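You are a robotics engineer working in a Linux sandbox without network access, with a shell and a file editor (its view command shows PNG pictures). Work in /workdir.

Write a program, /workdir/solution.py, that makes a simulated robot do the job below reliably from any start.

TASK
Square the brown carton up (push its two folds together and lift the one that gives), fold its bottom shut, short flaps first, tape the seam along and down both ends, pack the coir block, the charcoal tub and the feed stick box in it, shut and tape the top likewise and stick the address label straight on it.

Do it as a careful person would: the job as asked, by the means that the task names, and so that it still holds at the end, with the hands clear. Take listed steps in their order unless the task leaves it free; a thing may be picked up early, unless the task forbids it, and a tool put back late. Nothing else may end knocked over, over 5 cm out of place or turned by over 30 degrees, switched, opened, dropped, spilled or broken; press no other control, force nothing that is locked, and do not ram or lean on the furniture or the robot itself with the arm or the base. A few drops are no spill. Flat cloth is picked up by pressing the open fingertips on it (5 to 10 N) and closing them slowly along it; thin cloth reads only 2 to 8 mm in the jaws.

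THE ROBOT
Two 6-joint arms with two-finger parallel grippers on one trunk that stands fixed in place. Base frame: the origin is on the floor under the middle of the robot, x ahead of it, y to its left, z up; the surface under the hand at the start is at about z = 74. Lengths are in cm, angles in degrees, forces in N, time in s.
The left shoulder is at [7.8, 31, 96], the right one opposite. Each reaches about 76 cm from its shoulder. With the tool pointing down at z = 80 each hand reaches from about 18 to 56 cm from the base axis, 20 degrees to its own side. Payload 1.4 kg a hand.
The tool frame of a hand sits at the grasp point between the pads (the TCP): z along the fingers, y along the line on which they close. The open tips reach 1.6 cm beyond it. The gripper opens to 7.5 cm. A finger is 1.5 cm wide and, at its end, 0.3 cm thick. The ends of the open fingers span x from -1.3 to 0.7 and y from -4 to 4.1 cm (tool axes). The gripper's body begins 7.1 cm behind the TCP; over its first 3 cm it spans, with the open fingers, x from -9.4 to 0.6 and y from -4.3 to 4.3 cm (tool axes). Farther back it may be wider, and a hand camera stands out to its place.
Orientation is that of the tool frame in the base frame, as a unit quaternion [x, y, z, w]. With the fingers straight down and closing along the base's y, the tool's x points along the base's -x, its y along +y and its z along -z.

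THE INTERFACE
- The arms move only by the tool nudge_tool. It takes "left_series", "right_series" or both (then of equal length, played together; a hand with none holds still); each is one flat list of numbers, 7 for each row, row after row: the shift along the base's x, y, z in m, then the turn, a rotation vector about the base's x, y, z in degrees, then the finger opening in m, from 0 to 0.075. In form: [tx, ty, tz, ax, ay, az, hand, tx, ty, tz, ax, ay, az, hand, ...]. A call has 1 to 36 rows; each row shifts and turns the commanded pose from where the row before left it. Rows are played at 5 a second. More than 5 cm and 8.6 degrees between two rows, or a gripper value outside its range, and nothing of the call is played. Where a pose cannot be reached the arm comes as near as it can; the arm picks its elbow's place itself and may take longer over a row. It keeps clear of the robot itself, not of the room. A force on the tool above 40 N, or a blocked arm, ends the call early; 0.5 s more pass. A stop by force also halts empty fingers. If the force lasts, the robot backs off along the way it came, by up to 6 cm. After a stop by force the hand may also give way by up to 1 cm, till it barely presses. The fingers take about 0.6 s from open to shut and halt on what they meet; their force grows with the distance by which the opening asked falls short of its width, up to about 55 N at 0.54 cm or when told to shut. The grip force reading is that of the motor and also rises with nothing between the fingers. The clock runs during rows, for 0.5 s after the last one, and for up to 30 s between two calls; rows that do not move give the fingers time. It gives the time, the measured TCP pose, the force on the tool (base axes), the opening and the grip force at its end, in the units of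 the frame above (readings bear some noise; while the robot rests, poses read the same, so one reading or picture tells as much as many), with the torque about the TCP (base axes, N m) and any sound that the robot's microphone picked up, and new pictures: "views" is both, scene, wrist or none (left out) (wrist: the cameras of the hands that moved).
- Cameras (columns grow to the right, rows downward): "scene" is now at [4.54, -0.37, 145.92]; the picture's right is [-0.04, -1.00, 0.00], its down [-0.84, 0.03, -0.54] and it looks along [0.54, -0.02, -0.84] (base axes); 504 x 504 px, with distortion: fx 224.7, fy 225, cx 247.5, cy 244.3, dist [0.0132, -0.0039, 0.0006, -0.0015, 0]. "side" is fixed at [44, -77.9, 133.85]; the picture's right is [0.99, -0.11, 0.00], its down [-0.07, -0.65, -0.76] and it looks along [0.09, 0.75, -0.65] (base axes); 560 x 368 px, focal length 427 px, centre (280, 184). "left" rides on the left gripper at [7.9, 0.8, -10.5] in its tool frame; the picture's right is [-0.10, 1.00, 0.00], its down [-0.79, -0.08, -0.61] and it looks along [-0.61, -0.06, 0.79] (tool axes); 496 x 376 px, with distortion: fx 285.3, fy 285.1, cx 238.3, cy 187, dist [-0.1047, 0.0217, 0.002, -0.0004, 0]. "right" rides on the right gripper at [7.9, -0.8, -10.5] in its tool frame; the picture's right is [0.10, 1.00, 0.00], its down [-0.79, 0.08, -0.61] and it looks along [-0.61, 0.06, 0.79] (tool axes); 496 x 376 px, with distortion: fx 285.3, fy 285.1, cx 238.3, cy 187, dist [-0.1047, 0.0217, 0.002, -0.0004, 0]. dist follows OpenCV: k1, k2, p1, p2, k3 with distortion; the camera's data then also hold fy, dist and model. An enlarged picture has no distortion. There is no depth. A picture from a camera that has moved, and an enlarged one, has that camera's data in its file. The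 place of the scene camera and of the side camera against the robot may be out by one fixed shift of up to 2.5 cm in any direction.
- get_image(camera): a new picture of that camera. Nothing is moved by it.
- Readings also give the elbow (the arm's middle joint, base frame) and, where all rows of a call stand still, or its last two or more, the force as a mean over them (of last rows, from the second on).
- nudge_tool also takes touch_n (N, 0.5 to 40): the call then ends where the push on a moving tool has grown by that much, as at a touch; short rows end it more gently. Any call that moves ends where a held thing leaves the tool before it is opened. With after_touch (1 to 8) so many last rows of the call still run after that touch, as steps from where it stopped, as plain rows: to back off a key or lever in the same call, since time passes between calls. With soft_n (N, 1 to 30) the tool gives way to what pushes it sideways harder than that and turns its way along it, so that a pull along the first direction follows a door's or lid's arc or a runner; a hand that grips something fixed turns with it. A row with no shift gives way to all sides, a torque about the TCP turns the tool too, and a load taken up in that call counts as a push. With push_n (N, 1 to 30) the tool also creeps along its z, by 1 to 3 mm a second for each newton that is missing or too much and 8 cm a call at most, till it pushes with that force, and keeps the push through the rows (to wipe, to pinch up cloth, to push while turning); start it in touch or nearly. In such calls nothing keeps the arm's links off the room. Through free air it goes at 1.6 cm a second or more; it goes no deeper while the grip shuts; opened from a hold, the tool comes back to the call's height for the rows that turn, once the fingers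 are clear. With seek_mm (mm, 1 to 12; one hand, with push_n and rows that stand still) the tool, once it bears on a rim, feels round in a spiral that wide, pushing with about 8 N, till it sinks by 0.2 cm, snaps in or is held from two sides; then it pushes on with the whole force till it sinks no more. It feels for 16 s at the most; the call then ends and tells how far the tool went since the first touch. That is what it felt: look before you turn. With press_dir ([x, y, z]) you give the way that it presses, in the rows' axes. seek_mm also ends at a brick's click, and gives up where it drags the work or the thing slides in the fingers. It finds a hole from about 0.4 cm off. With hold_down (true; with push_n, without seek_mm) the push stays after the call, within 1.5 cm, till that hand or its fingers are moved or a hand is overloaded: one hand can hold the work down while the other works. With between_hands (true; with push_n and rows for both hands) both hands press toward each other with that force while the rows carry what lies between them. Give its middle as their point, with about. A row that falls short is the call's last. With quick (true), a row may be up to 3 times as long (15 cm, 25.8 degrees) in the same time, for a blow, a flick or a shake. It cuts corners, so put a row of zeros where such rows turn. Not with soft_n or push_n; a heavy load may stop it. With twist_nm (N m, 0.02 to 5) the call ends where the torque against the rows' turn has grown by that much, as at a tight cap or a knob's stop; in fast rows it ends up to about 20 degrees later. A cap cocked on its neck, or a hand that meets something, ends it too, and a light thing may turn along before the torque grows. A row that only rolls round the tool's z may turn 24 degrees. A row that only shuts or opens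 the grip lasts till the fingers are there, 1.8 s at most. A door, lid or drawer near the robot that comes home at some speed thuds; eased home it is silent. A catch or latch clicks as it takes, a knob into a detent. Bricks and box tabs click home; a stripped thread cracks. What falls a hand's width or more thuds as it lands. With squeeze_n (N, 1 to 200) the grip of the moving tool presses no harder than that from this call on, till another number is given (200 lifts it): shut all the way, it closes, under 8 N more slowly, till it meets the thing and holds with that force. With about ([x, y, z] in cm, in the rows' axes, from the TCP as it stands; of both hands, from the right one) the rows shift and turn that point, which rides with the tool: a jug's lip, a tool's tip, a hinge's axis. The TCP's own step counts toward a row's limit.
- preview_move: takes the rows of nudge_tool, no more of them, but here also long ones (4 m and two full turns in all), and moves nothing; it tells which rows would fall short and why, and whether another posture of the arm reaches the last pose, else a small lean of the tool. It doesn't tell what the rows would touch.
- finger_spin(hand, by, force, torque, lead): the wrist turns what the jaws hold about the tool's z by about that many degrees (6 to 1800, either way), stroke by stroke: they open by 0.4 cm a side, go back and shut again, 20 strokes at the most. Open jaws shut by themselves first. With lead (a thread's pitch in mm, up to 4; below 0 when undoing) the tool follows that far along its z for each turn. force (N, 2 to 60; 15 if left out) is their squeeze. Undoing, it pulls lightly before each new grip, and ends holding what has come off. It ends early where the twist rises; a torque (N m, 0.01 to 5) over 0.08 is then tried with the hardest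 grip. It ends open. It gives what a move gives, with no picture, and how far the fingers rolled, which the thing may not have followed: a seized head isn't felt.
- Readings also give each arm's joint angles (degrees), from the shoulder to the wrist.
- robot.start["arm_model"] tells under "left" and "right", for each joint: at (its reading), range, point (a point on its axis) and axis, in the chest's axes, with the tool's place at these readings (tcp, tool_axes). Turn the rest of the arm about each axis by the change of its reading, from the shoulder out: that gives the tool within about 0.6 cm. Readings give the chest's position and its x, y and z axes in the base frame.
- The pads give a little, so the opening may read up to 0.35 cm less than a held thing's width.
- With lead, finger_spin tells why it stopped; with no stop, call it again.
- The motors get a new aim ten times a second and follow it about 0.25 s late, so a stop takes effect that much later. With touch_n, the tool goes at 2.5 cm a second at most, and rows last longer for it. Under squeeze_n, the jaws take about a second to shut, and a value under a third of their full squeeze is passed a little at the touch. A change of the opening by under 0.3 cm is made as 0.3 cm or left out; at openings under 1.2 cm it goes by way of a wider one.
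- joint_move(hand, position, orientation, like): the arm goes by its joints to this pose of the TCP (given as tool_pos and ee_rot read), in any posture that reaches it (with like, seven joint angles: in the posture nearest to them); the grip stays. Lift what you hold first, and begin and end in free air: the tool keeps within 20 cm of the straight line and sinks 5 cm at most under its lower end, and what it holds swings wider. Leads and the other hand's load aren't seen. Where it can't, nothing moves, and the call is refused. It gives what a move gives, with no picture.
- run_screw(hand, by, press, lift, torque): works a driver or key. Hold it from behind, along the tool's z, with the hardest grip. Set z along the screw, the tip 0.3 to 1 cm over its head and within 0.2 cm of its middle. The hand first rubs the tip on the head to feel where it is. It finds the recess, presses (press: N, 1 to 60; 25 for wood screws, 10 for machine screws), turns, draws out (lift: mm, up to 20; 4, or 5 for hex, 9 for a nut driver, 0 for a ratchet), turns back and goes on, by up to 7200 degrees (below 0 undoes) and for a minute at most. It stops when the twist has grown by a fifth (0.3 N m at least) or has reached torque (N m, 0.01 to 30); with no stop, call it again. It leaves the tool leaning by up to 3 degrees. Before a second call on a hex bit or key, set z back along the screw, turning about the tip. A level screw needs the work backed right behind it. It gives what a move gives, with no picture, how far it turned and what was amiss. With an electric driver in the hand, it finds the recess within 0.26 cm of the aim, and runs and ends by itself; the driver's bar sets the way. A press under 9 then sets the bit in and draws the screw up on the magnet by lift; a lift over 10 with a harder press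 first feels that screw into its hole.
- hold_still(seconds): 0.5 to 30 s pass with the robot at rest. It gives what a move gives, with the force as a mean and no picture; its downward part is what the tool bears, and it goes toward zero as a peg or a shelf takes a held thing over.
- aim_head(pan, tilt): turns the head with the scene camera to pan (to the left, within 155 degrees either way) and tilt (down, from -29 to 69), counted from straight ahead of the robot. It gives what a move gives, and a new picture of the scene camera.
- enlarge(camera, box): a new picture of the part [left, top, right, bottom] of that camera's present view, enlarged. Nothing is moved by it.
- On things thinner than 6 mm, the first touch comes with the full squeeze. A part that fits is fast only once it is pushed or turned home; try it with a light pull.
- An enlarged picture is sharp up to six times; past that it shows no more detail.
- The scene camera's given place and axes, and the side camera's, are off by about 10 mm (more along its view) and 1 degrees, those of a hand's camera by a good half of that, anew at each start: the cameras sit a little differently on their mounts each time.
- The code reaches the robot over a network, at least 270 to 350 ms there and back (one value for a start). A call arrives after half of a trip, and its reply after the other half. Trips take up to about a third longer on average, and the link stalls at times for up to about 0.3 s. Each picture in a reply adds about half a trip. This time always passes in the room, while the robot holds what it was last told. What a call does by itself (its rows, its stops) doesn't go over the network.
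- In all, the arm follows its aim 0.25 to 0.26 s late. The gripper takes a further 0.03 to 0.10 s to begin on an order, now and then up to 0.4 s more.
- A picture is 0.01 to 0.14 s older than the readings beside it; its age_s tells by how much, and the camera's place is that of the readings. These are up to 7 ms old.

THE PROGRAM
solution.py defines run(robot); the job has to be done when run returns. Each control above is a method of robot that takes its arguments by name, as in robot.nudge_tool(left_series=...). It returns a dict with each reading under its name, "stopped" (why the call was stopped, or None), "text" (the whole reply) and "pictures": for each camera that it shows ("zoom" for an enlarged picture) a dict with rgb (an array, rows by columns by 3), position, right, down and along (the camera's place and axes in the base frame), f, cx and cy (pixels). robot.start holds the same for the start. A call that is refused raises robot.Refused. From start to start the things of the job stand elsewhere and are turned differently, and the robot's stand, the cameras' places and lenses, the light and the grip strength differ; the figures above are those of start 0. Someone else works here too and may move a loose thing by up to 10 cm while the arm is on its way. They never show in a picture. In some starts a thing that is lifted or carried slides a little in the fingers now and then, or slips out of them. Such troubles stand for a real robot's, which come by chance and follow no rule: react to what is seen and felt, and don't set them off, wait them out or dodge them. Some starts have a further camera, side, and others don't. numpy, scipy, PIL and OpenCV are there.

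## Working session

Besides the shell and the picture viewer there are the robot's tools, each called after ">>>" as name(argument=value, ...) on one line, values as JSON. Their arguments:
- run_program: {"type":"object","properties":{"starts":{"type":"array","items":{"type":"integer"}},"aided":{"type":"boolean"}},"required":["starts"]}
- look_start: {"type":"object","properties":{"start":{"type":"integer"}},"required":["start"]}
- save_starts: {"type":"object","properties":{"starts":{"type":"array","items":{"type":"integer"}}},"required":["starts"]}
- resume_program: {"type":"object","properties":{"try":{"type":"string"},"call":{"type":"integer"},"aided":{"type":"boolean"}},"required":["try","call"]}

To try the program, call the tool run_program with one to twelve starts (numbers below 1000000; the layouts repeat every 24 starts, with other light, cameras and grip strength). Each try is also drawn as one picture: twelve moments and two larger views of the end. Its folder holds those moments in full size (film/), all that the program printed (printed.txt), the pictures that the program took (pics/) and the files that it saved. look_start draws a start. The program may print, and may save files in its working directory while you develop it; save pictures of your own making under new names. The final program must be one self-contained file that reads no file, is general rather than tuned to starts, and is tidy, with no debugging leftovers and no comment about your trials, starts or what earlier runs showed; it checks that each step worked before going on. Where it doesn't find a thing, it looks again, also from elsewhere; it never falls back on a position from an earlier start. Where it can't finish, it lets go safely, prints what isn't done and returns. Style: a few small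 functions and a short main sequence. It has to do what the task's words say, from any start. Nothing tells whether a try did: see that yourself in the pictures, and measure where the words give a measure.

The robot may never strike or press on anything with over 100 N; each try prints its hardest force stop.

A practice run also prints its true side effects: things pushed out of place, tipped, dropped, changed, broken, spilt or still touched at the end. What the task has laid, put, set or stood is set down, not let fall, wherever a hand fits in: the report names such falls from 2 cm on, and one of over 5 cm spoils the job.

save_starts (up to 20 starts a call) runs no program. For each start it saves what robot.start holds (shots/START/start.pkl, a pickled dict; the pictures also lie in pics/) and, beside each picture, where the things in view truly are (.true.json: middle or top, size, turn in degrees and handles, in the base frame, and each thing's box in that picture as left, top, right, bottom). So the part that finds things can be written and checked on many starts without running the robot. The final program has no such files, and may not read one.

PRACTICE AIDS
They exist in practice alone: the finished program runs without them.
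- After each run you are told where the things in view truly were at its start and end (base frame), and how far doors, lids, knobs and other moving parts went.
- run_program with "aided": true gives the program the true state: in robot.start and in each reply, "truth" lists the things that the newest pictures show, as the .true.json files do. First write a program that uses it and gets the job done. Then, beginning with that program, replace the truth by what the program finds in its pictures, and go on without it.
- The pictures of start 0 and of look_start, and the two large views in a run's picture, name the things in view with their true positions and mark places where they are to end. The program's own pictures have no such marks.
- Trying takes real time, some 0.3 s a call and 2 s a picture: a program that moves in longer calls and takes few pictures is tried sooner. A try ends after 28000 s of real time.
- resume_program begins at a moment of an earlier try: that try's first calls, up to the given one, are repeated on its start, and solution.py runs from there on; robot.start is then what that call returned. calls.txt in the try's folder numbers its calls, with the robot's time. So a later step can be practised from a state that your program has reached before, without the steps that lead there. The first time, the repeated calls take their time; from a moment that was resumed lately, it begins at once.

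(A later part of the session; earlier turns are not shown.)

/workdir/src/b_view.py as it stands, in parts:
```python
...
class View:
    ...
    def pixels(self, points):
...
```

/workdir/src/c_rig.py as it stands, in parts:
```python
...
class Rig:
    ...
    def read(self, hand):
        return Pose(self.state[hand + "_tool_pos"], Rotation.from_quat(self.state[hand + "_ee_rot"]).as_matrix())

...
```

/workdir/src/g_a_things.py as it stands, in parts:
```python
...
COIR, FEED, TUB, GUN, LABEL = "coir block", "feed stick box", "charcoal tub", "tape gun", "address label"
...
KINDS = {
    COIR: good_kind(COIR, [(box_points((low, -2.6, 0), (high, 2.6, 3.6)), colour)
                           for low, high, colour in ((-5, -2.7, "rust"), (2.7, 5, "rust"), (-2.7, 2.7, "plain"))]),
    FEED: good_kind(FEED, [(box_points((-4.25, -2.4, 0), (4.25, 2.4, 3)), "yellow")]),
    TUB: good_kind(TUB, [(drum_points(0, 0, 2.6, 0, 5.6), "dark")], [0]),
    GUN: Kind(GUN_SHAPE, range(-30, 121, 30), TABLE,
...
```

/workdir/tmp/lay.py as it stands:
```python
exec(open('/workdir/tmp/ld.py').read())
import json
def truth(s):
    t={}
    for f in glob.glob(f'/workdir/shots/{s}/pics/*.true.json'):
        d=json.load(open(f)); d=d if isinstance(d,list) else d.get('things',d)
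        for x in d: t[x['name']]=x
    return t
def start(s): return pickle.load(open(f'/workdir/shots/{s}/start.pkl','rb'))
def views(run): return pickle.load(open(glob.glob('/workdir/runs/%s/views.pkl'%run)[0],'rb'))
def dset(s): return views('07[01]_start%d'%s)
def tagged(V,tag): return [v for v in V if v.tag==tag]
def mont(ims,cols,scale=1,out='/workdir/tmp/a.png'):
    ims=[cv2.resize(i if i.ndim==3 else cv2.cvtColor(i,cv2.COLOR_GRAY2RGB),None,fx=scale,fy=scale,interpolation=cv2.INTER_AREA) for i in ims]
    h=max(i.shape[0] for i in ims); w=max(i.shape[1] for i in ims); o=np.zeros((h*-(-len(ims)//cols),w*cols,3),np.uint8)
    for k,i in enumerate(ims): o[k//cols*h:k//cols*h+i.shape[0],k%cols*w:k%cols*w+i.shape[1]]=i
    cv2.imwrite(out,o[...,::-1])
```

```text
truly, parts that move: brown carton left bottom flap turns from 90 (shut) to 0 (open) degrees: 0 at the start, 0 to 0 on the way, 0 at the end; brown carton front bottom flap turns from 90 (shut) to 0 (open) degrees: 0 at the start, 0 to 0 on the way, 0 at the end; brown carton back bottom flap turns from 90 (shut) to 0 (open) degrees: 0 at the start, 0 to 0 on the way, 0 at the end; brown carton left wall turns from 90 (shut) to 0 (open) degrees: 2 at the start, 2 to 2 on the way, 2 at the end; brown carton right bottom flap turns from 90 (shut) to 0 (open) degrees: -0 at the start, -0 to -0 on the way, -0 at the end; brown carton back wall turns from 90 (shut) to 0 (open) degrees: 178 at the start, 178 to 178 on the way, 178 at the end; brown carton right wall turns from 90 (shut) to 0 (open) degrees: 2 at the start, 2 to 2 on the way, 2 at the end; brown carton left top flap turns from 90 (shut) to 0 (open) degrees: 0 at the start, 0 to 0 on the way, 0 at the end
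step 1 FAILED Failed('gave up') troubles 6 real 450

start 25: the program ran to its end; ended at 313 s after 107 calls; force stops 0; side effects: none; picture: runs/086_start25/film.png
truly, at the start (base frame, cm): coir block middle [34.0, 3.0, 75.8], turned -2.0 degrees; brown carton inside top [38.5, -14.5, 81.8], turned -90.0 degrees; charcoal tub middle [35.0, 15.2, 76.8], turned -20.0 degrees; feed stick box middle [45.6, 13.3, 75.5], turned 180.0 degrees; address label middle [54.5, 7.0, 81.5], turned -90.0 degrees; brown carton left bottom flap middle [34.5, -11.0, 74.8], turned to 0.0 degrees (shut 90.0, open 0.0); brown carton front bottom flap middle [34.1, -14.5, 74.2], turned to 0.0 degrees (shut 90.0, open 0.0); brown carton left wall middle [43.0, -11.0, 74.8], turned to 2.0 degrees (shut 90.0, open 0.0); brown carton back bottom flap middle [34.1, -29.5, 75.1], turned to 0.0 degrees (shut 90.0, open 0.0); brown carton back wall middle [43.0, -29.5, 75.1], turned to 178.0 degrees (shut 90.0, open 0.0); brown carton right bottom flap middle [34.5, -33.0, 74.4], turned to -0.0 degrees (shut 90.0, open 0.0); brown carton left top flap middle [51.5, -11.0, 74.8], turned to 0.0 degrees (shut 90.0, open 0.0); brown carton front top flap middle [51.9, -14.5, 74.2], turned to 0.0 degrees (shut 90.0, open 0.0); brown carton right wall middle [43.0, -33.0, 74.4], turned to 2.0 degrees (shut 90.0, open 0.0); brown carton back top flap middle [51.9, -29.5, 75.1], turned to 0.0 degrees (shut 90.0, open 0.0); brown carton right top flap middle [51.5, -33.0, 74.4], turned to -0.0 degrees (shut 90.0, open 0.0)
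truly, at the end (base frame, cm): coir block middle [34.0, 3.0, 75.8], turned -2.0 degrees; brown carton inside top [38.5, -14.5, 81.8], turned -90.0 degrees; charcoal tub middle [35.0, 15.2, 76.8], turned -20.0 degrees; feed stick box middle [45.6, 13.3, 75.5], turned 180.0 degrees; address label middle [54.5, 7.0, 81.5], turned -90.0 degrees; green tape gun middle [44.7, -50.2, 76.9], turned 4.0 degrees; brown carton right wall middle [43.0, -33.0, 74.4], turned to 2.0 degrees (shut 90.0, open 0.0); brown carton right bottom flap middle [34.5, -33.0, 74.4], turned to -0.0 degrees (shut 90.0, open 0.0); brown carton right top flap middle [51.5, -33.0, 74.4], turned to -0.0 degrees (shut 90.0, open 0.0); brown carton back wall middle [43.0, -29.5, 75.1], turned to 178.0 degrees (shut 90.0, open 0.0); brown carton back bottom flap middle [34.1, -29.5, 75.1], turned to 0.0 degrees (shut 90.0, open 0.0); brown carton back top flap middle [51.9, -29.5, 75.1], turned to 0.0 degrees (shut 90.0, open 0.0); yellow cloth middle [74.8, -55.2, 76.5], its own corners [[81.6, -48.8, 74.1], [76.1, -57.2, 74.1], [66.6, -68.4, 74.1], [70.9, -45.9, 74.4]], 25% lying open; brown carton front bottom flap middle [34.1, -14.5, 74.2], turned to 0.0 degrees (shut 90.0, open 0.0); brown carton front top flap middle [51.9, -14.5, 74.2], turned to 0.0 degrees (shut 90.0, open 0.0); brown carton left wall middle [43.0, -11.0, 74.8], turned to 2.0 degrees (shut 90.0, open 0.0)
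truly, parts that move: brown carton left bottom flap turns from 90 (shut) to 0 (open) degrees: 0 at the start, 0 to 0 on the way, 0 at the end; brown carton front bottom flap turns from 90 (shut) to 0 (open) degrees: 0 at the start, 0 to 0 on the way, 0 at the end; brown carton left wall turns from 90 (shut) to 0 (open) degrees: 2 at the start, 2 to 2 on the way, 2 at the end; brown carton back bottom flap turns from 90 (shut) to 0 (open) degrees: 0 at the start, 0 to 0 on the way, 0 at the end; brown carton back wall turns from 90 (shut) to 0 (open) degrees: 178 at the start, 178 to 178 on the way, 178 at the end; brown carton right bottom flap turns from 90 (shut) to 0 (open) degrees: -0 at the start, -0 to -0 on the way, -0 at the end; brown carton left top flap turns from 90 (shut) to 0 (open) degrees: 0 at the start, 0 to 0 on the way, 0 at the end; brown carton front top flap turns from 90 (shut) to 0 (open) degrees: 0 at the start, 0 to 0 on the way, 0 at the end
step 1 FAILED Failed('gave up') troubles 6 real 476

start 26: the program ran to its end; ended at 307 s after 107 calls; force stops 0; side effects: none; picture: runs/086_start26/film.png
truly, at the start (base frame, cm): brown carton middle [37.1, -8.8, 74.2], turned -92.0 degrees; coir block middle [41.0, 13.5, 75.8], turned -56.0 degrees; brown carton inside top [32.6, -8.7, 81.8], turned -92.0 degrees; charcoal tub middle [29.3, 18.8, 76.8], turned 56.0 degrees; feed stick box middle [41.8, 24.5, 75.5], turned 168.0 degrees; address label middle [57.8, 14.6, 81.5], turned -83.0 degrees; brown carton front bottom flap middle [28.2, -8.5, 74.2], turned to 0.0 degrees (shut 90.0, open 0.0); brown carton left bottom flap middle [28.8, -5.0, 74.8], turned to 0.0 degrees (shut 90.0, open 0.0); brown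 carton left wall middle [37.2, -5.3, 74.8], turned to 2.0 degrees (shut 90.0, open 0.0); brown carton back bottom flap middle [27.6, -23.4, 75.1], turned to 0.0 degrees (shut 90.0, open 0.0); brown carton back wall middle [36.5, -23.8, 75.1], turned to 178.0 degrees (shut 90.0, open 0.0); brown carton right bottom flap middle [27.8, -27.0, 74.4], turned to -0.0 degrees (shut 90.0, open 0.0); brown carton left top flap middle [45.7, -5.7, 74.8], turned to 0.0 degrees (shut 90.0, open 0.0); brown carton right wall middle [36.3, -27.4, 74.4], turned to 2.0 degrees (shut 90.0, open 0.0); brown carton front top flap middle [46.0, -9.2, 74.2], turned to 0.0 degrees (shut 90.0, open 0.0); brown carton back top flap middle [45.3, -24.2, 75.1], turned to 0.0 degrees (shut 90.0, open 0.0)
truly, at the end (base frame, cm): coir block middle [41.0, 13.5, 75.8], turned -56.0 degrees; brown carton inside top [32.6, -8.7, 81.8], turned -92.0 degrees; charcoal tub middle [29.3, 18.8, 76.8], turned 56.0 degrees; feed stick box middle [41.8, 24.5, 75.5], turned 168.0 degrees; address label middle [57.8, 14.6, 81.5], turned -83.0 degrees; green tape gun middle [46.0, -42.6, 76.9], turned 12.0 degrees; brown carton right top flap middle [44.8, -27.7, 74.4], turned to -0.0 degrees (shut 90.0, open 0.0); brown carton right wall middle [36.3, -27.4, 74.4], turned to 2.0 degrees (shut 90.0, open 0.0); brown carton back top flap middle [45.3, -24.2, 75.1], turned to 0.0 degrees (shut 90.0, open 0.0); brown carton back wall middle [36.5, -23.8, 75.1], turned to 178.0 degrees (shut 90.0, open 0.0); brown carton right bottom flap middle [27.8, -27.0, 74.4], turned to -0.0 degrees (shut 90.0, open 0.0); brown carton back bottom flap middle [27.6, -23.4, 75.1], turned to 0.0 degrees (shut 90.0, open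 0.0); yellow cloth middle [74.8, -45.2, 76.5], its own corners [[81.6, -38.8, 74.1], [76.1, -47.2, 74.1], [66.6, -58.4, 74.1], [70.9, -35.9, 74.4]], 25% lying open; brown carton front top flap middle [46.0, -9.2, 74.2], turned to 0.0 degrees (shut 90.0, open 0.0); brown carton front bottom flap middle [28.2, -8.5, 74.2], turned to 0.0 degrees (shut 90.0, open 0.0); brown carton left top flap middle [45.7, -5.7, 74.8], turned to 0.0 degrees (shut 90.0, open 0.0)
truly, parts that move: brown carton front bottom flap turns from 90 (shut) to 0 (open) degrees: 0 at the start, 0 to 0 on the way, 0 at the end; brown carton left bottom flap turns from 90 (shut) to 0 (open) degrees: 0 at the start, 0 to 0 on the way, 0 at the end; brown carton left wall turns from 90 (shut) to 0 (open) degrees: 2 at the start, 2 to 2 on the way, 2 at the end; brown carton back bottom flap turns from 90 (shut) to 0 (open) degrees: 0 at the start, 0 to 0 on the way, 0 at the end; brown carton back wall turns from 90 (shut) to 0 (open) degrees: 178 at the start, 178 to 178 on the way, 178 at the end; brown carton right bottom flap turns from 90 (shut) to 0 (open) degrees: -0 at the start, -0 to -0 on the way, -0 at the end; brown carton left top flap turns from 90 (shut) to 0 (open) degrees: 0 at the start, 0 to 0 on the way, 0 at the end; brown carton right wall turns from 90 (shut) to 0 (open) degrees: 2 at the start, 2 to 2 on the way, 2 at the end
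step 1 FAILED Failed('gave up') troubles 6 real 470

start 27: the program ran to its end; ended at 324 s after 107 calls; force stops 0; side effects: none; picture: runs/086_start27/film.png
truly, at the start (base frame, cm): coir block middle [38.6, 15.2, 75.8], turned -4.0 degrees; brown carton inside top [41.8, -4.9, 81.8], turned -87.0 degrees; charcoal tub middle [47.3, 23.6, 76.8], turned 163.0 degrees; feed stick box middle [48.1, 13.1, 75.5], turned 86.0 degrees; address label middle [57.6, 18.4, 81.5], turned -99.0 degrees; brown carton front bottom flap middle [37.4, -5.2, 74.2], turned to 0.0 degrees (shut 90.0, open 0.0); brown carton back bottom flap middle [38.3, -20.1, 75.1], turned to 0.0 degrees (shut 90.0, open 0.0); brown carton left bottom flap middle [37.6, -1.6, 74.8], turned to 0.0 degrees (shut 90.0, open 0.0); brown carton back wall middle [47.2, -19.6, 75.1], turned to 178.0 degrees (shut 90.0, open 0.0); brown carton left wall middle [46.1, -1.1, 74.8], turned to 2.0 degrees (shut 90.0, open 0.0); brown carton front top flap middle [55.2, -4.1, 74.2], turned to 0.0 degrees (shut 90.0, open 0.0); brown carton back top flap middle [56.1, -19.1, 75.1], turned to 0.0 degrees (shut 90.0, open 0.0); brown carton left top flap middle [54.5, -0.6, 74.8], turned to 0.0 degrees (shut 90.0, open 0.0); green tape gun middle [52.3, -37.1, 76.9], turned 1.0 degrees
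truly, at the end (base frame, cm): coir block middle [38.6, 15.2, 75.8], turned -4.0 degrees; brown carton inside top [41.8, -4.9, 81.8], turned -87.0 degrees; charcoal tub middle [47.3, 23.6, 76.8], turned 163.0 degrees; feed stick box middle [48.1, 13.1, 75.5], turned 86.0 degrees; address label middle [57.6, 18.4, 81.5], turned -99.0 degrees; green tape gun middle [52.3, -37.1, 76.9], turned 1.0 degrees; brown carton right wall middle [47.4, -23.1, 74.4], turned to 2.0 degrees (shut 90.0, open 0.0); brown carton right bottom flap middle [38.9, -23.6, 74.4], turned to -0.0 degrees (shut 90.0, open 0.0); brown carton back wall middle [47.2, -19.6, 75.1], turned to 178.0 degrees (shut 90.0, open 0.0); brown carton back bottom flap middle [38.3, -20.1, 75.1], turned to 0.0 degrees (shut 90.0, open 0.0); brown carton back top flap middle [56.1, -19.1, 75.1], turned to 0.0 degrees (shut 90.0, open 0.0); yellow cloth middle [79.8, -45.2, 76.5], its own corners [[86.6, -38.8, 74.1], [81.1, -47.2, 74.1], [71.6, -58.4, 74.1], [75.9, -35.9, 74.4]], 25% lying open; brown carton front bottom flap middle [37.4, -5.2, 74.2], turned to 0.0 degrees (shut 90.0, open 0.0); brown carton front top flap middle [55.2, -4.1, 74.2], turned to 0.0 degrees (shut 90.0, open 0.0); brown carton left wall middle [46.1, -1.1, 74.8], turned to 2.0 degrees (shut 90.0, open 0.0); brown carton left bottom flap middle [37.6, -1.6, 74.8], turned to 0.0 degrees (shut 90.0, open 0.0)
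truly, parts that move: brown carton front bottom flap turns from 90 (shut) to 0 (open) degrees: 0 at the start, 0 to 0 on the way, 0 at the end; brown carton back bottom flap turns from 90 (shut) to 0 (open) degrees: 0 at the start, 0 to 0 on the way, 0 at the end; brown carton left bottom flap turns from 90 (shut) to 0 (open) degrees: 0 at the start, 0 to 0 on the way, 0 at the end; brown carton back wall turns from 90 (shut) to 0 (open) degrees: 178 at the start, 178 to 178 on the way, 178 at the end; brown carton left wall turns from 90 (shut) to 0 (open) degrees: 2 at the start, 2 to 2 on the way, 2 at the end; brown carton front top flap turns from 90 (shut) to 0 (open) degrees: 0 at the start, 0 to 0 on the way, 0 at the end; brown carton back top flap turns from 90 (shut) to 0 (open) degrees: 0 at the start, 0 to 0 on the way, 0 at the end; brown carton left top flap turns from 90 (shut) to 0 (open) degrees: 0 at the start, 0 to 0 on the way, 0 at the end
step 1 FAILED Failed('gave up') troubles 6 real 466

start 28: the program ran to its end; ended at 2145 s after 635 calls; force stops 0; side effects: none; picture: runs/086_start28/film.png
truly, at the start (base frame, cm): brown carton middle [45.5, -17.8, 74.2], turned -92.0 degrees; coir block middle [42.1, -0.2, 75.8], turned -4.0 degrees; brown carton inside top [41.0, -17.6, 81.8], turned -92.0 degrees; charcoal tub middle [29.0, 8.7, 76.8], turned -108.0 degrees; feed stick box middle [37.6, 9.6, 75.5], turned 100.0 degrees; address label middle [55.8, 4.0, 81.5], turned -116.0 degrees; brown carton front bottom flap middle [36.6, -17.5, 74.2], turned to 0.0 degrees (shut 90.0, open 0.0); brown carton left bottom flap middle [37.1, -14.0, 74.8], turned to 0.0 degrees (shut 90.0, open 0.0); brown carton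 back bottom flap middle [36.1, -32.5, 75.1], turned to 0.0 degrees (shut 90.0, open 0.0); brown carton left wall middle [45.6, -14.3, 74.8], turned to 2.0 degrees (shut 90.0, open 0.0); brown carton back wall middle [45.0, -32.8, 75.1], turned to 178.0 degrees (shut 90.0, open 0.0); brown carton left top flap middle [54.0, -14.5, 74.8], turned to 0.0 degrees (shut 90.0, open 0.0); brown carton front top flap middle [54.3, -18.0, 74.2], turned to 0.0 degrees (shut 90.0, open 0.0); brown carton back top flap middle [53.9, -33.0, 75.1], turned to 0.0 degrees (shut 90.0, open 0.0); label feeder middle [58.1, 2.9, 77.7], turned -116.0 degrees; green tape gun middle [44.7, -53.1, 76.9], turned -15.0 degrees
truly, at the end (base frame, cm): brown carton middle [48.8, -21.9, 79.2], turned -57.0 degrees; coir block middle [47.1, -25.1, 76.4], turned -60.0 degrees; brown carton inside top [42.4, -26.1, 74.8], turned -57.0 degrees; charcoal tub middle [41.0, -26.4, 77.2], turned -125.0 degrees; feed stick box middle [44.7, -32.9, 76.2], turned -57.0 degrees; address label middle [55.8, 4.0, 81.5], turned -116.0 degrees; green tape gun middle [36.8, -64.5, 76.9], turned 36.0 degrees; brown carton back wall middle [36.3, -30.8, 79.2], turned to 92.4 degrees (shut 90.0, open 0.0); brown carton back bottom flap middle [39.5, -28.7, 74.2], turned to 90.0 degrees (shut 90.0, open 0.0); brown carton back top flap middle [39.5, -28.7, 84.3], turned to 90.3 degrees (shut 90.0, open 0.0); yellow cloth middle [74.8, -55.2, 76.5], its own corners [[81.6, -48.8, 74.1], [76.1, -57.2, 74.1], [66.6, -68.4, 74.1], [70.9, -45.9, 74.4]], 25% lying open
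truly, parts that move: brown carton front bottom flap turns from 90 (shut) to 0 (open) degrees: 0 at the start, -3.8 to 90.3 on the way, 90 at the end; brown carton left bottom flap turns from 90 (shut) to 0 (open) degrees: 0 at the start, 0 to 148.6 on the way, 89.7 at the end; brown carton back bottom flap turns from 90 (shut) to 0 (open) degrees: 0 at the start, -18.2 to 90.3 on the way, 90 at the end; brown carton left wall turns from 90 (shut) to 0 (open) degrees: 2 at the start, 2 to 135 on the way, 87.6 at the end; brown carton back wall turns from 90 (shut) to 0 (open) degrees: 178 at the start, 45 to 178 on the way, 92.4 at the end; brown carton left top flap turns from 90 (shut) to 0 (open) degrees: 0 at the start, 0 to 147.8 on the way, 90.1 at the end; brown carton front top flap turns from 90 (shut) to 0 (open) degrees: 0 at the start, -0.5 to 90.3 on the way, 90.3 at the end; brown carton back top flap turns from 90 (shut) to 0 (open) degrees: 0 at the start, -2 to 90.3 on the way, 90.3 at the end
step 14 FAILED Failed('gave up') troubles 11 real 3505

start 29: the program ran to its end; ended at 323 s after 104 calls; force stops 0; side effects: none; picture: runs/086_start29/film.png
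truly, at the start (base frame, cm): brown carton middle [37.6, -7.4, 74.2], turned -67.0 degrees; coir block middle [28.6, 10.7, 75.8], turned 1.0 degrees; brown carton inside top [33.5, -9.2, 81.8], turned -67.0 degrees; charcoal tub middle [39.5, 10.2, 76.8], turned 106.0 degrees; feed stick box middle [33.9, 21.9, 75.5], turned -14.0 degrees; address label middle [52.9, 14.2, 81.5], turned -91.0 degrees; brown carton left bottom flap middle [28.4, -7.6, 74.8], turned to 0.0 degrees (shut 90.0, open 0.0); brown carton front bottom flap middle [29.5, -11.0, 74.2], turned to 0.0 degrees (shut 90.0, open 0.0); brown carton left wall middle [36.2, -4.2, 74.8], turned to 2.0 degrees (shut 90.0, open 0.0); brown carton left top flap middle [44.0, -0.8, 74.8], turned to 0.0 degrees (shut 90.0, open 0.0); brown carton back bottom flap middle [35.4, -24.7, 75.1], turned to 0.0 degrees (shut 90.0, open 0.0); brown carton front top flap middle [45.8, -3.9, 74.2], turned to 0.0 degrees (shut 90.0, open 0.0); brown carton back wall middle [43.6, -21.2, 75.1], turned to 178.0 degrees (shut 90.0, open 0.0); brown carton right bottom flap middle [37.2, -27.8, 74.4], turned to -0.0 degrees (shut 90.0, open 0.0); brown carton right wall middle [45.0, -24.4, 74.4], turned to 2.0 degrees (shut 90.0, open 0.0); brown carton back top flap middle [51.7, -17.7, 75.1], turned to 0.0 degrees (shut 90.0, open 0.0)
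truly, at the end (base frame, cm): coir block middle [28.6, 10.7, 75.8], turned 1.0 degrees; brown carton inside top [33.5, -9.2, 81.8], turned -67.0 degrees; charcoal tub middle [39.5, 10.2, 76.8], turned 106.0 degrees; feed stick box middle [33.9, 21.9, 75.5], turned -14.0 degrees; address label middle [52.9, 14.2, 81.5], turned -91.0 degrees; green tape gun middle [40.5, -41.7, 76.9], turned -9.0 degrees; brown carton right bottom flap middle [37.2, -27.8, 74.4], turned to -0.0 degrees (shut 90.0, open 0.0); brown carton back bottom flap middle [35.4, -24.7, 75.1], turned to 0.0 degrees (shut 90.0, open 0.0); brown carton right wall middle [45.0, -24.4, 74.4], turned to 2.0 degrees (shut 90.0, open 0.0); brown carton back wall middle [43.6, -21.2, 75.1], turned to 178.0 degrees (shut 90.0, open 0.0); brown carton right top flap middle [52.8, -21.0, 74.4], turned to -0.0 degrees (shut 90.0, open 0.0); brown carton back top flap middle [51.7, -17.7, 75.1], turned to 0.0 degrees (shut 90.0, open 0.0); brown carton front bottom flap middle [29.5, -11.0, 74.2], turned to 0.0 degrees (shut 90.0, open 0.0); yellow cloth middle [69.8, -45.2, 76.5], its own corners [[76.6, -38.8, 74.1], [71.1, -47.2, 74.1], [61.6, -58.4, 74.1], [65.9, -35.9, 74.4]], 25% lying open; brown carton left bottom flap middle [28.4, -7.6, 74.8], turned to 0.0 degrees (shut 90.0, open 0.0); brown carton left wall middle [36.2, -4.2, 74.8], turned to 2.0 degrees (shut 90.0, open 0.0)
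truly, parts that move: brown carton left bottom flap turns from 90 (shut) to 0 (open) degrees: 0 at the start, 0 to 0 on the way, 0 at the end; brown carton front bottom flap turns from 90 (shut) to 0 (open) degrees: 0 at the start, 0 to 0 on the way, 0 at the end; brown carton left wall turns from 90 (shut) to 0 (open) degrees: 2 at the start, 2 to 2 on the way, 2 at the end; brown carton left top flap turns from 90 (shut) to 0 (open) degrees: 0 at the start, 0 to 0 on the way, 0 at the end; brown carton back bottom flap turns from 90 (shut) to 0 (open) degrees: 0 at the start, 0 to 0 on the way, 0 at the end; brown carton front top flap turns from 90 (shut) to 0 (open) degrees: 0 at the start, 0 to 0 on the way, 0 at the end; brown carton back wall turns from 90 (shut) to 0 (open) degrees: 178 at the start, 178 to 178 on the way, 178 at the end; brown carton right bottom flap turns from 90 (shut) to 0 (open) degrees: -0 at the start, -0 to -0 on the way, -0 at the end
step 1 FAILED Failed('gave up') troubles 6 real 488

start 31: the program ran to its end; ended at 2191 s after 645 calls; force stops 0; side effects: none; picture: runs/086_start31/film.png
truly, at the start (base frame, cm): brown carton middle [44.2, -25.8, 74.2], turned -53.0 degrees; coir block middle [39.1, -5.4, 75.8], turned 2.0 degrees; brown carton inside top [40.6, -28.5, 81.8], turned -53.0 degrees; charcoal tub middle [40.9, 2.3, 76.8], turned 78.0 degrees; feed stick box middle [50.8, -1.6, 75.5], turned 88.0 degrees; address label middle [62.2, -5.1, 81.5], turned -84.0 degrees; brown carton left bottom flap middle [35.3, -28.1, 74.8], turned to 0.0 degrees (shut 90.0, open 0.0); brown carton front bottom flap middle [37.1, -31.1, 74.2], turned to 0.0 degrees (shut 90.0, open 0.0); brown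 carton left wall middle [42.1, -23.0, 74.8], turned to 2.0 degrees (shut 90.0, open 0.0); brown carton back bottom flap middle [46.2, -43.1, 75.1], turned to 0.0 degrees (shut 90.0, open 0.0); brown carton left top flap middle [48.8, -17.8, 74.8], turned to 0.0 degrees (shut 90.0, open 0.0); brown carton front top flap middle [51.3, -20.4, 74.2], turned to 0.0 degrees (shut 90.0, open 0.0); brown carton back wall middle [53.2, -37.7, 75.1], turned to 178.0 degrees (shut 90.0, open 0.0); brown carton back top flap middle [60.3, -32.3, 75.1], turned to 0.0 degrees (shut 90.0, open 0.0)
truly, at the end (base frame, cm): brown carton middle [49.9, -20.9, 79.2], turned -59.0 degrees; coir block middle [47.8, -23.3, 76.5], turned 119.0 degrees; brown carton inside top [43.3, -24.8, 74.8], turned -59.0 degrees; charcoal tub middle [41.7, -24.6, 77.1], turned 78.0 degrees; feed stick box middle [45.2, -30.9, 76.2], turned 118.0 degrees; address label middle [46.7, -22.6, 84.5], turned -146.0 degrees; brown carton back wall middle [36.7, -28.7, 79.2], turned to 90.2 degrees (shut 90.0, open 0.0); brown carton back top flap middle [40.0, -26.8, 84.3], turned to 90.3 degrees (shut 90.0, open 0.0); green tape gun middle [50.0, -61.4, 76.9], turned -2.0 degrees; brown carton right top flap middle [47.1, -31.2, 83.9], turned to 90.0 degrees (shut 90.0, open 0.0); brown carton right wall middle [49.0, -34.4, 79.2], turned to 89.8 degrees (shut 90.0, open 0.0); brown carton back bottom flap middle [40.0, -26.8, 74.2], turned to 90.0 degrees (shut 90.0, open 0.0)
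truly, parts that move: brown carton left bottom flap turns from 90 (shut) to 0 (open) degrees: 0 at the start, 0 to 147.1 on the way, 89.7 at the end; brown carton front bottom flap turns from 90 (shut) to 0 (open) degrees: 0 at the start, -4.4 to 90.3 on the way, 90 at the end; brown carton left wall turns from 90 (shut) to 0 (open) degrees: 2 at the start, 2 to 135 on the way, 89.8 at the end; brown carton back bottom flap turns from 90 (shut) to 0 (open) degrees: 0 at the start, -18.5 to 90.3 on the way, 90 at the end; brown carton left top flap turns from 90 (shut) to 0 (open) degrees: 0 at the start, -0.1 to 150.4 on the way, 91.3 at the end; brown carton front top flap turns from 90 (shut) to 0 (open) degrees: 0 at the start, -3.2 to 90.4 on the way, 90.3 at the end; brown carton back wall turns from 90 (shut) to 0 (open) degrees: 178 at the start, 45 to 178 on the way, 90.2 at the end; brown carton back top flap turns from 90 (shut) to 0 (open) degrees: 0 at the start, -2.5 to 90.4 on the way, 90.3 at the end
step 16 ok troubles 2 real 3723
```

```bash
cd /workdir; sed -n '/^-- 0/,$p' runs/086_start24/log.txt | cut -c1-170 | head -24; for r in 43 44 45 47 25 26 27 29 46 28 31; do echo $r $(grep -h "Trouble\|move the tape" runs/086_start$r/log.txt | head -3| cut -c1-70); done; grep "move the tape gun" runs/084_start*/log.txt | cut -c1-90 | sort | uniq -c | head -30; sed -n '/^def look_again/,/^$/p' src/g_look.py
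```

```text
-- 0 find the things done, call 51, t 154, real 268
    locate:1107  tape g P(46.9,-48.9,74.0;4) err [0. 0.] -1
   > move the tape gun 0 50 -5 -1 0 room 1.4 0s
    confirm:1141  tape g P(47.1,-48.7,74.0;5) err [0.2 0.2] 0
    again P(47.1,-48.7,74.0;5) None
Trouble: the tape gun was not under the hand.
    locate:1107  tape g P(46.9,-49.0,74.0;4) err [ 0.  -0.1] -1
   > move the tape gun 0 50 -5 -1 0 room 1.4 0s
    confirm:1141  tape g P(47.3,-48.6,74.0;7) err [0.4 0.3] 2
    again P(47.3,-48.6,74.0;7) None
Trouble: the tape gun was not under the hand.
    locate:1107  tape g P(46.9,-49.0,74.0;5) err [ 0.  -0.1] 0
   > move the tape gun 0 50 -5 -1 0 room 1.4 0s
    confirm:1141  tape g P(47.2,-48.7,74.0;6) err [0.3 0.2] 1
    again P(47.2,-48.7,74.0;6) None
Trouble: the tape gun was not under the hand.
    locate:1107  tape g P(47.0,-48.9,74.0;3) err [0.1 0. ] -2
   > move the tape gun 0 50 -5 -1 0 room 1.4 0s
    confirm:1141  tape g P(47.2,-48.6,74.0;6) err [0.3 0.3] 1
    again P(47.2,-48.6,74.0;6) None
Trouble: the tape gun was not under the hand.
    locate:1107  tape g P(46.9,-48.9,74.0;4) err [-0.  0.] -1
   > move the tape gun 0 50 -5 -1 0 room 1.4 0s
    confirm:1141  tape g P(47.2,-48.7,74.0;6) err [0.3 0.2] 1
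43 > move the tape gun 0 50 -5 -1 0 room 1.4 0s Trouble: the tape gun was not under the hand. > move the tape gun 0 50 -5 -1 0 room 1.4 0s
44 > move the tape gun 0 50 -5 -1 0 room 1.4 0s Trouble: the tape gun was not under the hand. > move the tape gun 0 50 -5 -1 0 room 1.4 0s
45 > move the tape gun 0 50 -5 -1 0 room 1.4 0s Trouble: the tape gun was not under the hand. > move the tape gun 0 50 -5 -1 0 room 1.4 0s
47 > move the tape gun 1 50 -5 -1 0 room 1.4 0s Trouble: the tape gun was not under the hand. > move the tape gun 1 50 -5 -1 0 room 1.4 0s
25 > move the tape gun 0 50 -5 -1 0 room 1.4 0s Trouble: the tape gun was not under the hand. > move the tape gun 0 50 -5 -1 0 room 1.4 0s
26 > move the tape gun 0 50 -5 -1 0 room 1.4 0s Trouble: the tape gun was not under the hand. > move the tape gun 0 50 -5 -1 0 room 1.4 0s
27 > move the tape gun 0 50 -5 -1 0 room 1.4 0s Trouble: the tape gun was not under the hand. > move the tape gun 0 50 -5 -1 0 room 1.4 0s
29 > move the tape gun 0 50 -5 -1 0 room 1.4 0s Trouble: the tape gun was not under the hand. > move the tape gun 0 50 -5 -1 0 room 1.4 0s
46 > move the tape gun 0 50 -5 -1 0 room 1.4 0s Trouble: the carton does not stand the right way up. Trouble: the feed stick box did not go down into the carton.
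28 > move the tape gun 0 50 -5 -1 0 room 1.4 0s Trouble: the tape gun was not under the hand. > move the tape gun 0 50 -5 -1 0 room 1.4 0s
31 > move the tape gun 0 30 -6.5 -1 0 room 1.6 0s Trouble: the coir block was not under the hand. Trouble: the coir block was not under the hand.
      1 runs/084_start10/log.txt:   > move the tape gun 0 20 -5 -1 0 room 1.8 0s
      2 runs/084_start11/log.txt:   > move the tape gun 0 20 -5 -1 0 room 1.8 0s
      2 runs/084_start12/log.txt:   > move the tape gun 0 20 -5 -1 0 room 1.8 0s
      2 runs/084_start13/log.txt:   > move the tape gun 0 20 -5 -1 0 room 1.8 0s
      7 runs/084_start14/log.txt:   > move the tape gun 0 20 -5 -1 0 room 1.8 0s
      3 runs/084_start15/log.txt:   > move the tape gun 0 20 -5 -1 0 room 1.8 0s
      1 runs/084_start16/log.txt:   > move the tape gun 0 20 -5 -1 0 room 1.8 0s
      4 runs/084_start17/log.txt:   > move the tape gun 0 0 -5 -1 0 room 0.5 0s
      3 runs/084_start17/log.txt:   > move the tape gun 0 10 -5 -1 0 room 0.5 0s
      1 runs/084_start18/log.txt:   > move the tape gun 0 10 -5 1 -15 room 1.4 0s
      2 runs/084_start18/log.txt:   > move the tape gun 0 20 -5 -1 0 room 1.8 0s
      1 runs/084_start6/log.txt:   > move the tape gun 0 20 -5 -1 0 room 1.8 0s
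      1 runs/084_start8/log.txt:   > move the tape gun 0 10 -5 -1 0 room 1.0 0s
      1 runs/084_start8/log.txt:   > move the tape gun 0 20 -5 -1 0 room 1.8 0s
      4 runs/084_start9/log.txt:   > move the tape gun 0 20 -5 -1 0 room 1.8 0s
def look_again(job, view, kind, before):
    """The pose in which a new picture shows a thing, or None if it has been moved."""
    seen = np.uint8(~job.hidden(view, before.pos, kind is not FLAT))
    per_cm, pose = view.focal[0] / norm(view.camera.pos - before.pos), before
    turn = 40 * (len(kind.yaws) > 1) / np.ptp(kind.rim.points, axis=0).max()
    for step, reach in ((0.4, 14), (0.2, 3), (0.08, 2)):
        strength = rim_strength(view, seen, kind.rim, max(1, 0.4 * step * per_cm))
        moves = step * np.array(list(product(range(-reach, reach + 1), range(-reach, reach + 1), {-2 * turn, 0, 2 * turn})))
        pose = max((pose @ level(*move, 0) for move in moves), key=lambda pose: strength(pose) - norm(pose.pos - before.pos) / 80)
    return pose if strength(pose) > 0.3 and pose.gap(before)[0] < 2.3 else None
```

```bash
cd /workdir; sed -n '/^def rim_strength/,/^$/p' src/g_look.py; cat > tmp/t9.py <<'EOF'
exec(open('/workdir/tmp/lay.py').read())
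ims=[]
for run,k in (('086_start24',1),('086_start28',-1),('086_start31',1),('084_start14',-3)):
    V=[v for v in views(run) if 'pick_up' in v.tag and v.tag.split()[0] in('1','14')]
    for v in V[k-1:][:2]:
        im=v.rgb.copy(); T=v.places[GUN]
        for p in v.pixels(T@KINDS[GUN].rim.points): 
            if abs(p).max()<2000: cv2.circle(im,tuple(np.int32(p)),1,(0,0,255),-1)
        ims.append(im)
mont(ims,4,0.7)
EOF
python tmp/t9.py
```

```text
def rim_strength(view, seen, rim, blur):
    """A function that tells how well the rim of a thing in some pose lies on the picture's edges, from 0 to 1."""
    tint = cv2.split(cv2.GaussianBlur(tints(view.rgb), (0, 0), blur))
```

View /workdir/tmp/a.png

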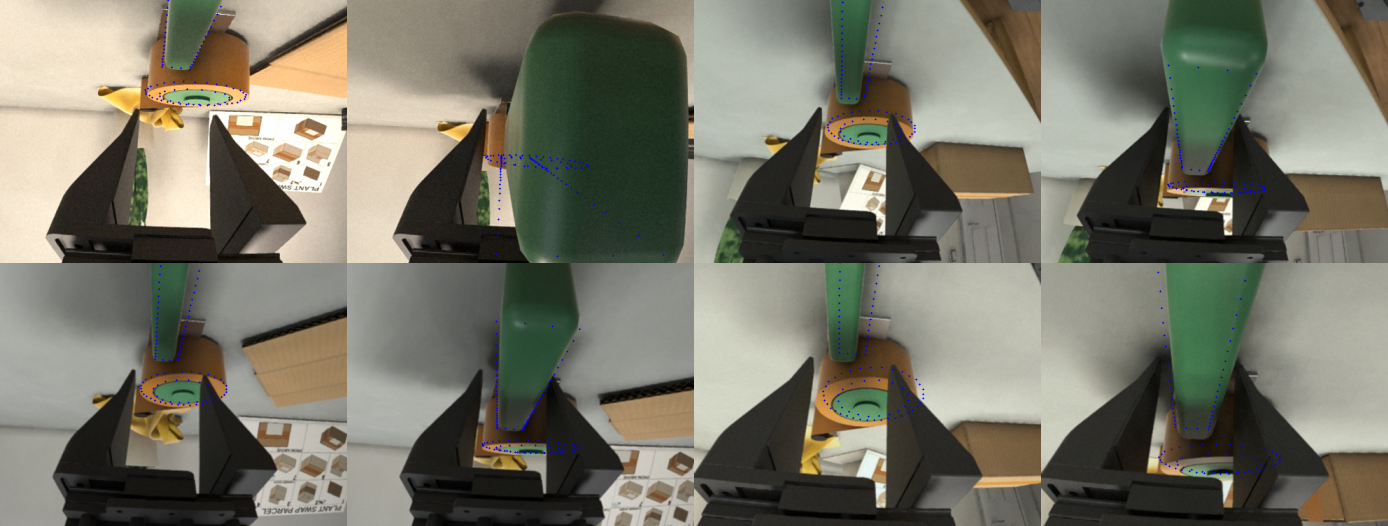

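```bash
cd /workdir; cat tmp/lg.sh; tmp/lg.sh 086_start31 2 | cut -c1-190 | grep -v "push a flap\|fold a flap\|overbend a\|clamp the"
```

```text
#!/bin/bash
# lg.sh RUN_startN [fromstep] : concise log
f=/workdir/runs/$1/log.txt; a=${2:-0}
if [ $a -gt 0 ]; then sed -n "/^-- $((a-1)) /,\$p" $f | grep . > /tmp/lg.txt || cp $f /tmp/lg.txt; else cp $f /tmp/lg.txt; fi
grep -v '^   > \|look_round\|^  File\|^ *[~^]\+$\|Traceback' /tmp/lg.txt | sed 's/roll -\?0 z -\?0.0 //; s/the force on the tool changed by as much.*/touch/' | cut -c1-${W:-175}
-- 1 lay the tape gun ready done, call 65, t 183, real 312
    again P(44.5,-25.8,74.0;38) P(44.7,-26.6,74.0;38)
    again P(47.1,-26.9,74.0;-4) P(46.9,-26.8,74.0;-4)
    again P(47.1,-26.9,74.0;-4) P(47.0,-26.8,74.0;-4)
    saw C[ 46.9 -33.3  -4.1   0. ] ang 31  q0.96  err [0.1 0.  0.5 0.1] ang +0 
    saw C[ 47.7 -33.   -4.4   0. ] ang 86  q0.97  err [ 0.2  0.   0.5 -0. ] ang -1 
-- 2 square the carton up done, call 113, t 353, real 527
    saw C[ 41.1 -25.5  27.6  90. ] ang 85 bb=-5 q0.96  err [-0.1  0.1  0.1 -0. ] ang +1 
-- 3 stand it bottom up done, call 125, t 390, real 589
    saw C[ 41.3 -25.4  27.4  90. ] ang 84 bb=-5 fb=-2 lb=23 q0.97  err [-0.   0.1  0.3 -0.2] ang +0 
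    saw C[ 41.3 -25.3  27.8  90. ] ang 85 bb=-4 fb=-3 lb=24 rb=22 q0.96  err [-0.   0.1  0.1 -0.1] ang +1 
    JAM [array([-4.,  9., 18.]), array([  3., -10.,  29.])]
    saw C[ 41.5 -25.3  29.3  90. ] ang 87 bb=-6 fb=-2 lb=44 rb=40 q0.97  err [-0.1 -0.   0.2 -0. ] ang +0 
  !! #163 overbend:1780 set_. ['stopped in row 2 (left hand): the held thing left the tool; the commanded pose is now the measured one']
    saw C[ 41.4 -25.1  27.4  90. ] ang 87 bb=-6 fb=-3 lb=96 rb=39 q0.96  err [-0.1  0.1  0.6 -0.1] ang -1 
  !! #173 overbend:1780 set_. ['stopped in row 1 (right hand): the held thing left the tool; the commanded pose is now the measured one']
    saw C[ 41.7 -25.5  28.2  90. ] ang 88 bb=-6 fb=-2 lb=88 rb=91 q0.95  err [-0.  -0.   0.3 -0.1] ang +1 
-- 4 fold the bottom's short flaps done, call 179, t 602, real 912
    saw C[ 41.2 -25.7  27.3  90. ] ang 88 bb=-6 fb=35 lb=88 rb=91 q0.92  err [-0.1 -0.   0.2 -0.2] ang +1 
    saw C[ 41.1 -25.7  27.3  90. ] ang 89 bb=33 fb=35 lb=88 rb=91 q0.83  err [-0.1  0.   0.3 -0.1] ang +1 
    saw C[ 40.7 -25.8  28.7  90. ] ang 87 bb=48 fb=46 lb=88 rb=91 q0.84  err [-0.1  0.   0.4  0. ] ang -0 
-- 5 fold the bottom's long flaps done, call 211, t 720, real 1096
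    saw C[ 42.7 -24.6  33.4  90. ] ang 88 bb=48 fb=48 lb=88 rb=91 q0.85  err [ 0.  -0.   0.2 -0.2] ang +1 
    locate:1107  tape g P(38.5,-65.3,74.0;33) err [0.1 0.1] -1
    confirm:1141  tape g P(38.2,-65.6,74.0;35) err [-0.2 -0.2] 1
    confirm:1141  tape g P(38.2,-65.6,74.0;35) err [-0.2 -0.2] 1
    bear 1 calls [-6.  6. 32.]
    saw C[ 42.6 -24.7  33.9  90. ] ang 87 bb=90 fb=90 lb=88 rb=91 q0.92  err [-0.1 -0.   0.6  0. ] ang -1 
    bear 1 calls [-2.  7. 22.]
    strip  . [-0.0] . r . . . . . r . [+0.1] rr [+0.0] rr [+0.1] r [+0.1] rr [+0.4] rr . r . . . r r | S .
    locate:1107  tape g P(38.5,-65.6,74.0;34) err [0.1 0.3] -0
    saw C[ 42.9 -25.1  35.3  90. ] ang 87 bb=89 fb=90 lb=88 rb=91 q0.91  err [-0.1 -0.  -0.1 -0.2] ang -0 
    tape seen (np.True_, np.False_)
-- 6 tape the bottom done, call 288, t 927, real 1539
    saw C[ 48.9 -21.9  26.2 180. ] ang 88 bb=90 fb=90 lb=90 rb=90 q0.94  err [0.2 0.  0.2 0. ] ang +1 
    saw C[ 48.5 -25.5  30.5 180. ] ang 88 bb=90 fb=90 lb=90 rb=90 q0.96 SEARCHED err [ 0.2  0.   0.4 -0.1] ang +1 
    saw C[ 43.1 -29.5  30.1 270. ] ang 87 bb=90 fb=90 lb=90 rb=90 lt=2 rt=-2 q0.85  err [-0.1  0.2  0.2  0.1] ang -1 
-- 7 turn the carton upright done, call 330, t 1084, real 1794
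    locate:1107  coir b P(30.4,-6.3,74.0;9) err [-8.7 -0.9] 7
    again P(30.4,-6.3,74.0;9) None
Trouble: the coir block was not under the hand.
    saw C[ 43.  -29.5  30.1 270. ] ang 87 bb=90 fb=90 lb=90 rb=90 lt=2 rt=-2 q0.85  err [-0.1  0.2  0.2  0.1] ang -0 
    locate:1107  coir b P(39.1,-5.4,74.0;2) err [-0. -0.] -0
    confirm:1141  coir b P(39.1,-5.1,74.0;2) err [-0.   0.3] -0
    confirm:1141  coir b P(39.1,-5.2,74.0;3) err [-0.   0.2] 1
    locate:1107  coir b P(35.8,-7.8,74.0;58) err [ 0.4 -0.2] -1
    again P(35.8,-7.8,74.0;58) None
Trouble: the coir block was not under the hand.
    saw C[ 43.1 -29.5  29.8 270. ] ang 87 bb=90 fb=90 lb=90 rb=90 lt=2 rt=-2 q0.83  err [-0.1  0.2 -0.1  0.1] ang -0 
    locate:1107  coir b P(42.5,-9.8,74.0;56) err [ 0.4 -0.2] 0
    confirm:1141  coir b P(42.1,-9.4,74.0;57) err [0.  0.2] 1
    confirm:1141  coir b P(42.0,-9.6,74.0;56) err [-0.1 -0. ] 0
    locate:1107  coir b P(37.7,-10.4,74.0;20) err [ 0.2 -0.3] -0
    confirm:1141  coir b P(37.3,-10.2,74.0;20) err [-0.2 -0.1] 0
    confirm:1141  coir b P(37.1,-10.2,74.0;20) err [-0.4 -0.1] 0
    saw C[ 43.1 -29.7  30.8 270. ] ang 87 bb=90 fb=90 lb=90 rb=90 rt=-3 q0.90  err [-0.1  0.1  0.1  0. ] ang +0 
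-- 8 pack the coir block done, call 395, t 1296, real 2067
    locate:1107  feed s P(50.9,-1.5,74.0;90) err [0.1 0.1] 2
    confirm:1141  feed s P(50.7,-1.5,74.0;88) err [-0.1  0.1] 0
    confirm:1141  feed s P(50.7,-1.7,74.0;88) err [-0.1 -0.1] 0
    locate:1107  feed s P(35.6,-10.1,74.0;120) err [ 0.1 -0.1] 1
    confirm:1141  feed s P(35.6,-9.9,74.0;119) err [0.1 0.1] 0
    confirm:1141  feed s P(35.5,-9.8,74.0;119) err [0.  0.2] 0
    saw C[ 43.  -29.7  30.7 270. ] ang 88 bb=90 fb=90 lb=90 rb=90 rt=-3 q0.96  err [-0.1  0.2  0.1 -0. ] ang +0 
-- 9 pack the feed stick box done, call 424, t 1395, real 2186
    locate:1107  charco P(40.7,2.5,74.0;0) err [-0.2  0.2] -0
    confirm:1141  charco P(41.0,2.3,74.0;0) err [0.1 0. ] -0
    confirm:1141  charco P(41.1,2.2,74.0;0) err [ 0.2 -0.1] -0
    saw C[ 42.9 -29.7  30.7 270. ] ang 87 bb=90 fb=90 lb=90 rb=90 lt=3 rt=-3 q0.97  err [-0.1  0.2 -0.1  0. ] ang +0 lt 3/-0
-- 10 pack the charcoal tub done, call 442, t 1457, real 2271
    saw C[ 43.1 -24.2  25.2 270. ] ang 87 bb=90 fb=90 lb=90 rb=90 lt=2 rt=-3 q0.96  err [-0.2  0.1  0.5 -0.1] ang -1 
    saw C[ 43.2 -24.2  24.8 270. ] ang 88 bb=90 fb=90 lb=90 rb=90 lt=52 rt=52 q0.96  err [-0.1  0.1 -0.  -0.1] ang +0 
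  !! #469 overbend:1780 set_. ['stopped in row 2 (left hand): the held thing left the tool; the commanded pose is now the measured one']
    saw C[ 43.3 -24.4  24.5 270. ] ang 86 bb=90 fb=90 lb=90 rb=90 lt=91 rt=52 q0.94  err [-0.1  0.1 -0.4  0. ] ang -1 
    saw C[ 43.4 -24.5  25.4 270. ] ang 86 bb=90 fb=90 lb=90 rb=90 lt=91 rt=79 q0.95  err [-0.   0.   0.4 -0.1] ang -1 rt 79/82
-- 11 fold the top's short flaps done, call 485, t 1662, real 2595
    saw C[ 43.3 -24.7  25.1 270. ] ang 87 bb=90 fb=90 lb=90 rb=90 ft=35 lt=91 rt=79 q0.86  err [-0.   0.1 -0.2 -0.1] ang -0 rt 79/82
    saw C[ 43.5 -25.   25.3 270. ] ang 90 bb=90 fb=90 lb=90 rb=90 bt=37 ft=31 lt=91 rt=79 q0.86  err [-0.   0.   0.6 -0.1] ang +0 rt 79/86
    saw C[ 43.5 -25.   25.2 270. ] ang 89 bb=90 fb=90 lb=90 rb=90 bt=48 ft=48 lt=91 rt=79 q0.84  err [-0.   0.   0.5 -0.1] ang -1 rt 79/87
-- 12 fold the top's long flaps done, call 519, t 1789, real 2769
    saw C[ 43.2 -24.4  30.5 270. ] ang 91 bb=90 fb=90 lb=90 rb=90 bt=45 ft=49 lt=91 rt=79 q0.86  err [-0.   0.2  0.2  0.1] ang +1 bt 45/49 rt 79/87
    locate:1107  tape g P(38.6,-65.8,74.0;35) err [0.2 0.1] 1
    confirm:1141  tape g P(38.2,-66.0,74.0;35) err [-0.2 -0.1] 1
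    confirm:1141  tape g P(38.2,-66.0,74.0;35) err [-0.2 -0.1] 1
    bear 1 calls [-4.  5. 28.]
    saw C[ 43.2 -24.6  30.9 270. ] ang 90 bb=90 fb=90 lb=90 rb=90 bt=90 ft=90 lt=91 rt=79 q0.89  err [-0.1 -0.   0.5  0. ] ang -0 rt 79/90
    bear 1 calls [ 1.  4. 21.]
    strip  . [-0.1] . r . . . r r r . [-0.2] r [+0.2] rr [+0.3] r [+0.1] rr [+0.1] rr . r . . . r rSr | S .
    locate:1107  tape g P(38.1,-66.1,74.0;33) err [0.  0.2] -1
    saw C[ 43.5 -24.9  31.4 270. ] ang 90 bb=90 fb=90 lb=90 rb=90 bt=95 ft=96 lt=91 rt=79 q0.92  err [ 0.1 -0.1  0.6 -0.1] ang -0 bt 95/90 rt 79/91
    tape seen (np.True_, np.False_)
-- 13 tape the top done, call 594, t 1996, real 3346
    locate:1107  tape g P(38.2,-66.3,74.0;34) err [0.1 0. ] -0
    confirm:1141  tape g P(38.6,-66.0,74.0;34) err [0.5 0.3] -0
    confirm:1141  tape g P(40.2,-64.5,74.0;35) err [2.1 1.8] 1
    locate:1107  tape g P(50.2,-61.2,74.0;-3) err [0.2 0.2] -1
-- 14 put the tape gun back done, call 607, t 2043, real 3413
    locate:1107  addres P(62.2,-4.9,81.5;6) err [0.  0.2] 0
    confirm:1141  addres P(62.3,-5.0,81.5;6) err [0.1 0.1] 0
    saw C[ 43.3 -24.8  30.9 270. ] ang 90 bb=90 fb=90 lb=90 rb=90 bt=90 ft=90 lt=90 rt=90 q0.80  err [ 0.  -0.   0.4 -0.1] ang +0 
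-- 15 lay the label on done, call 630, t 2110, real 3607
-- 16 press the label on done, call 642, t 2177, real 3706
no look found no way to look
```

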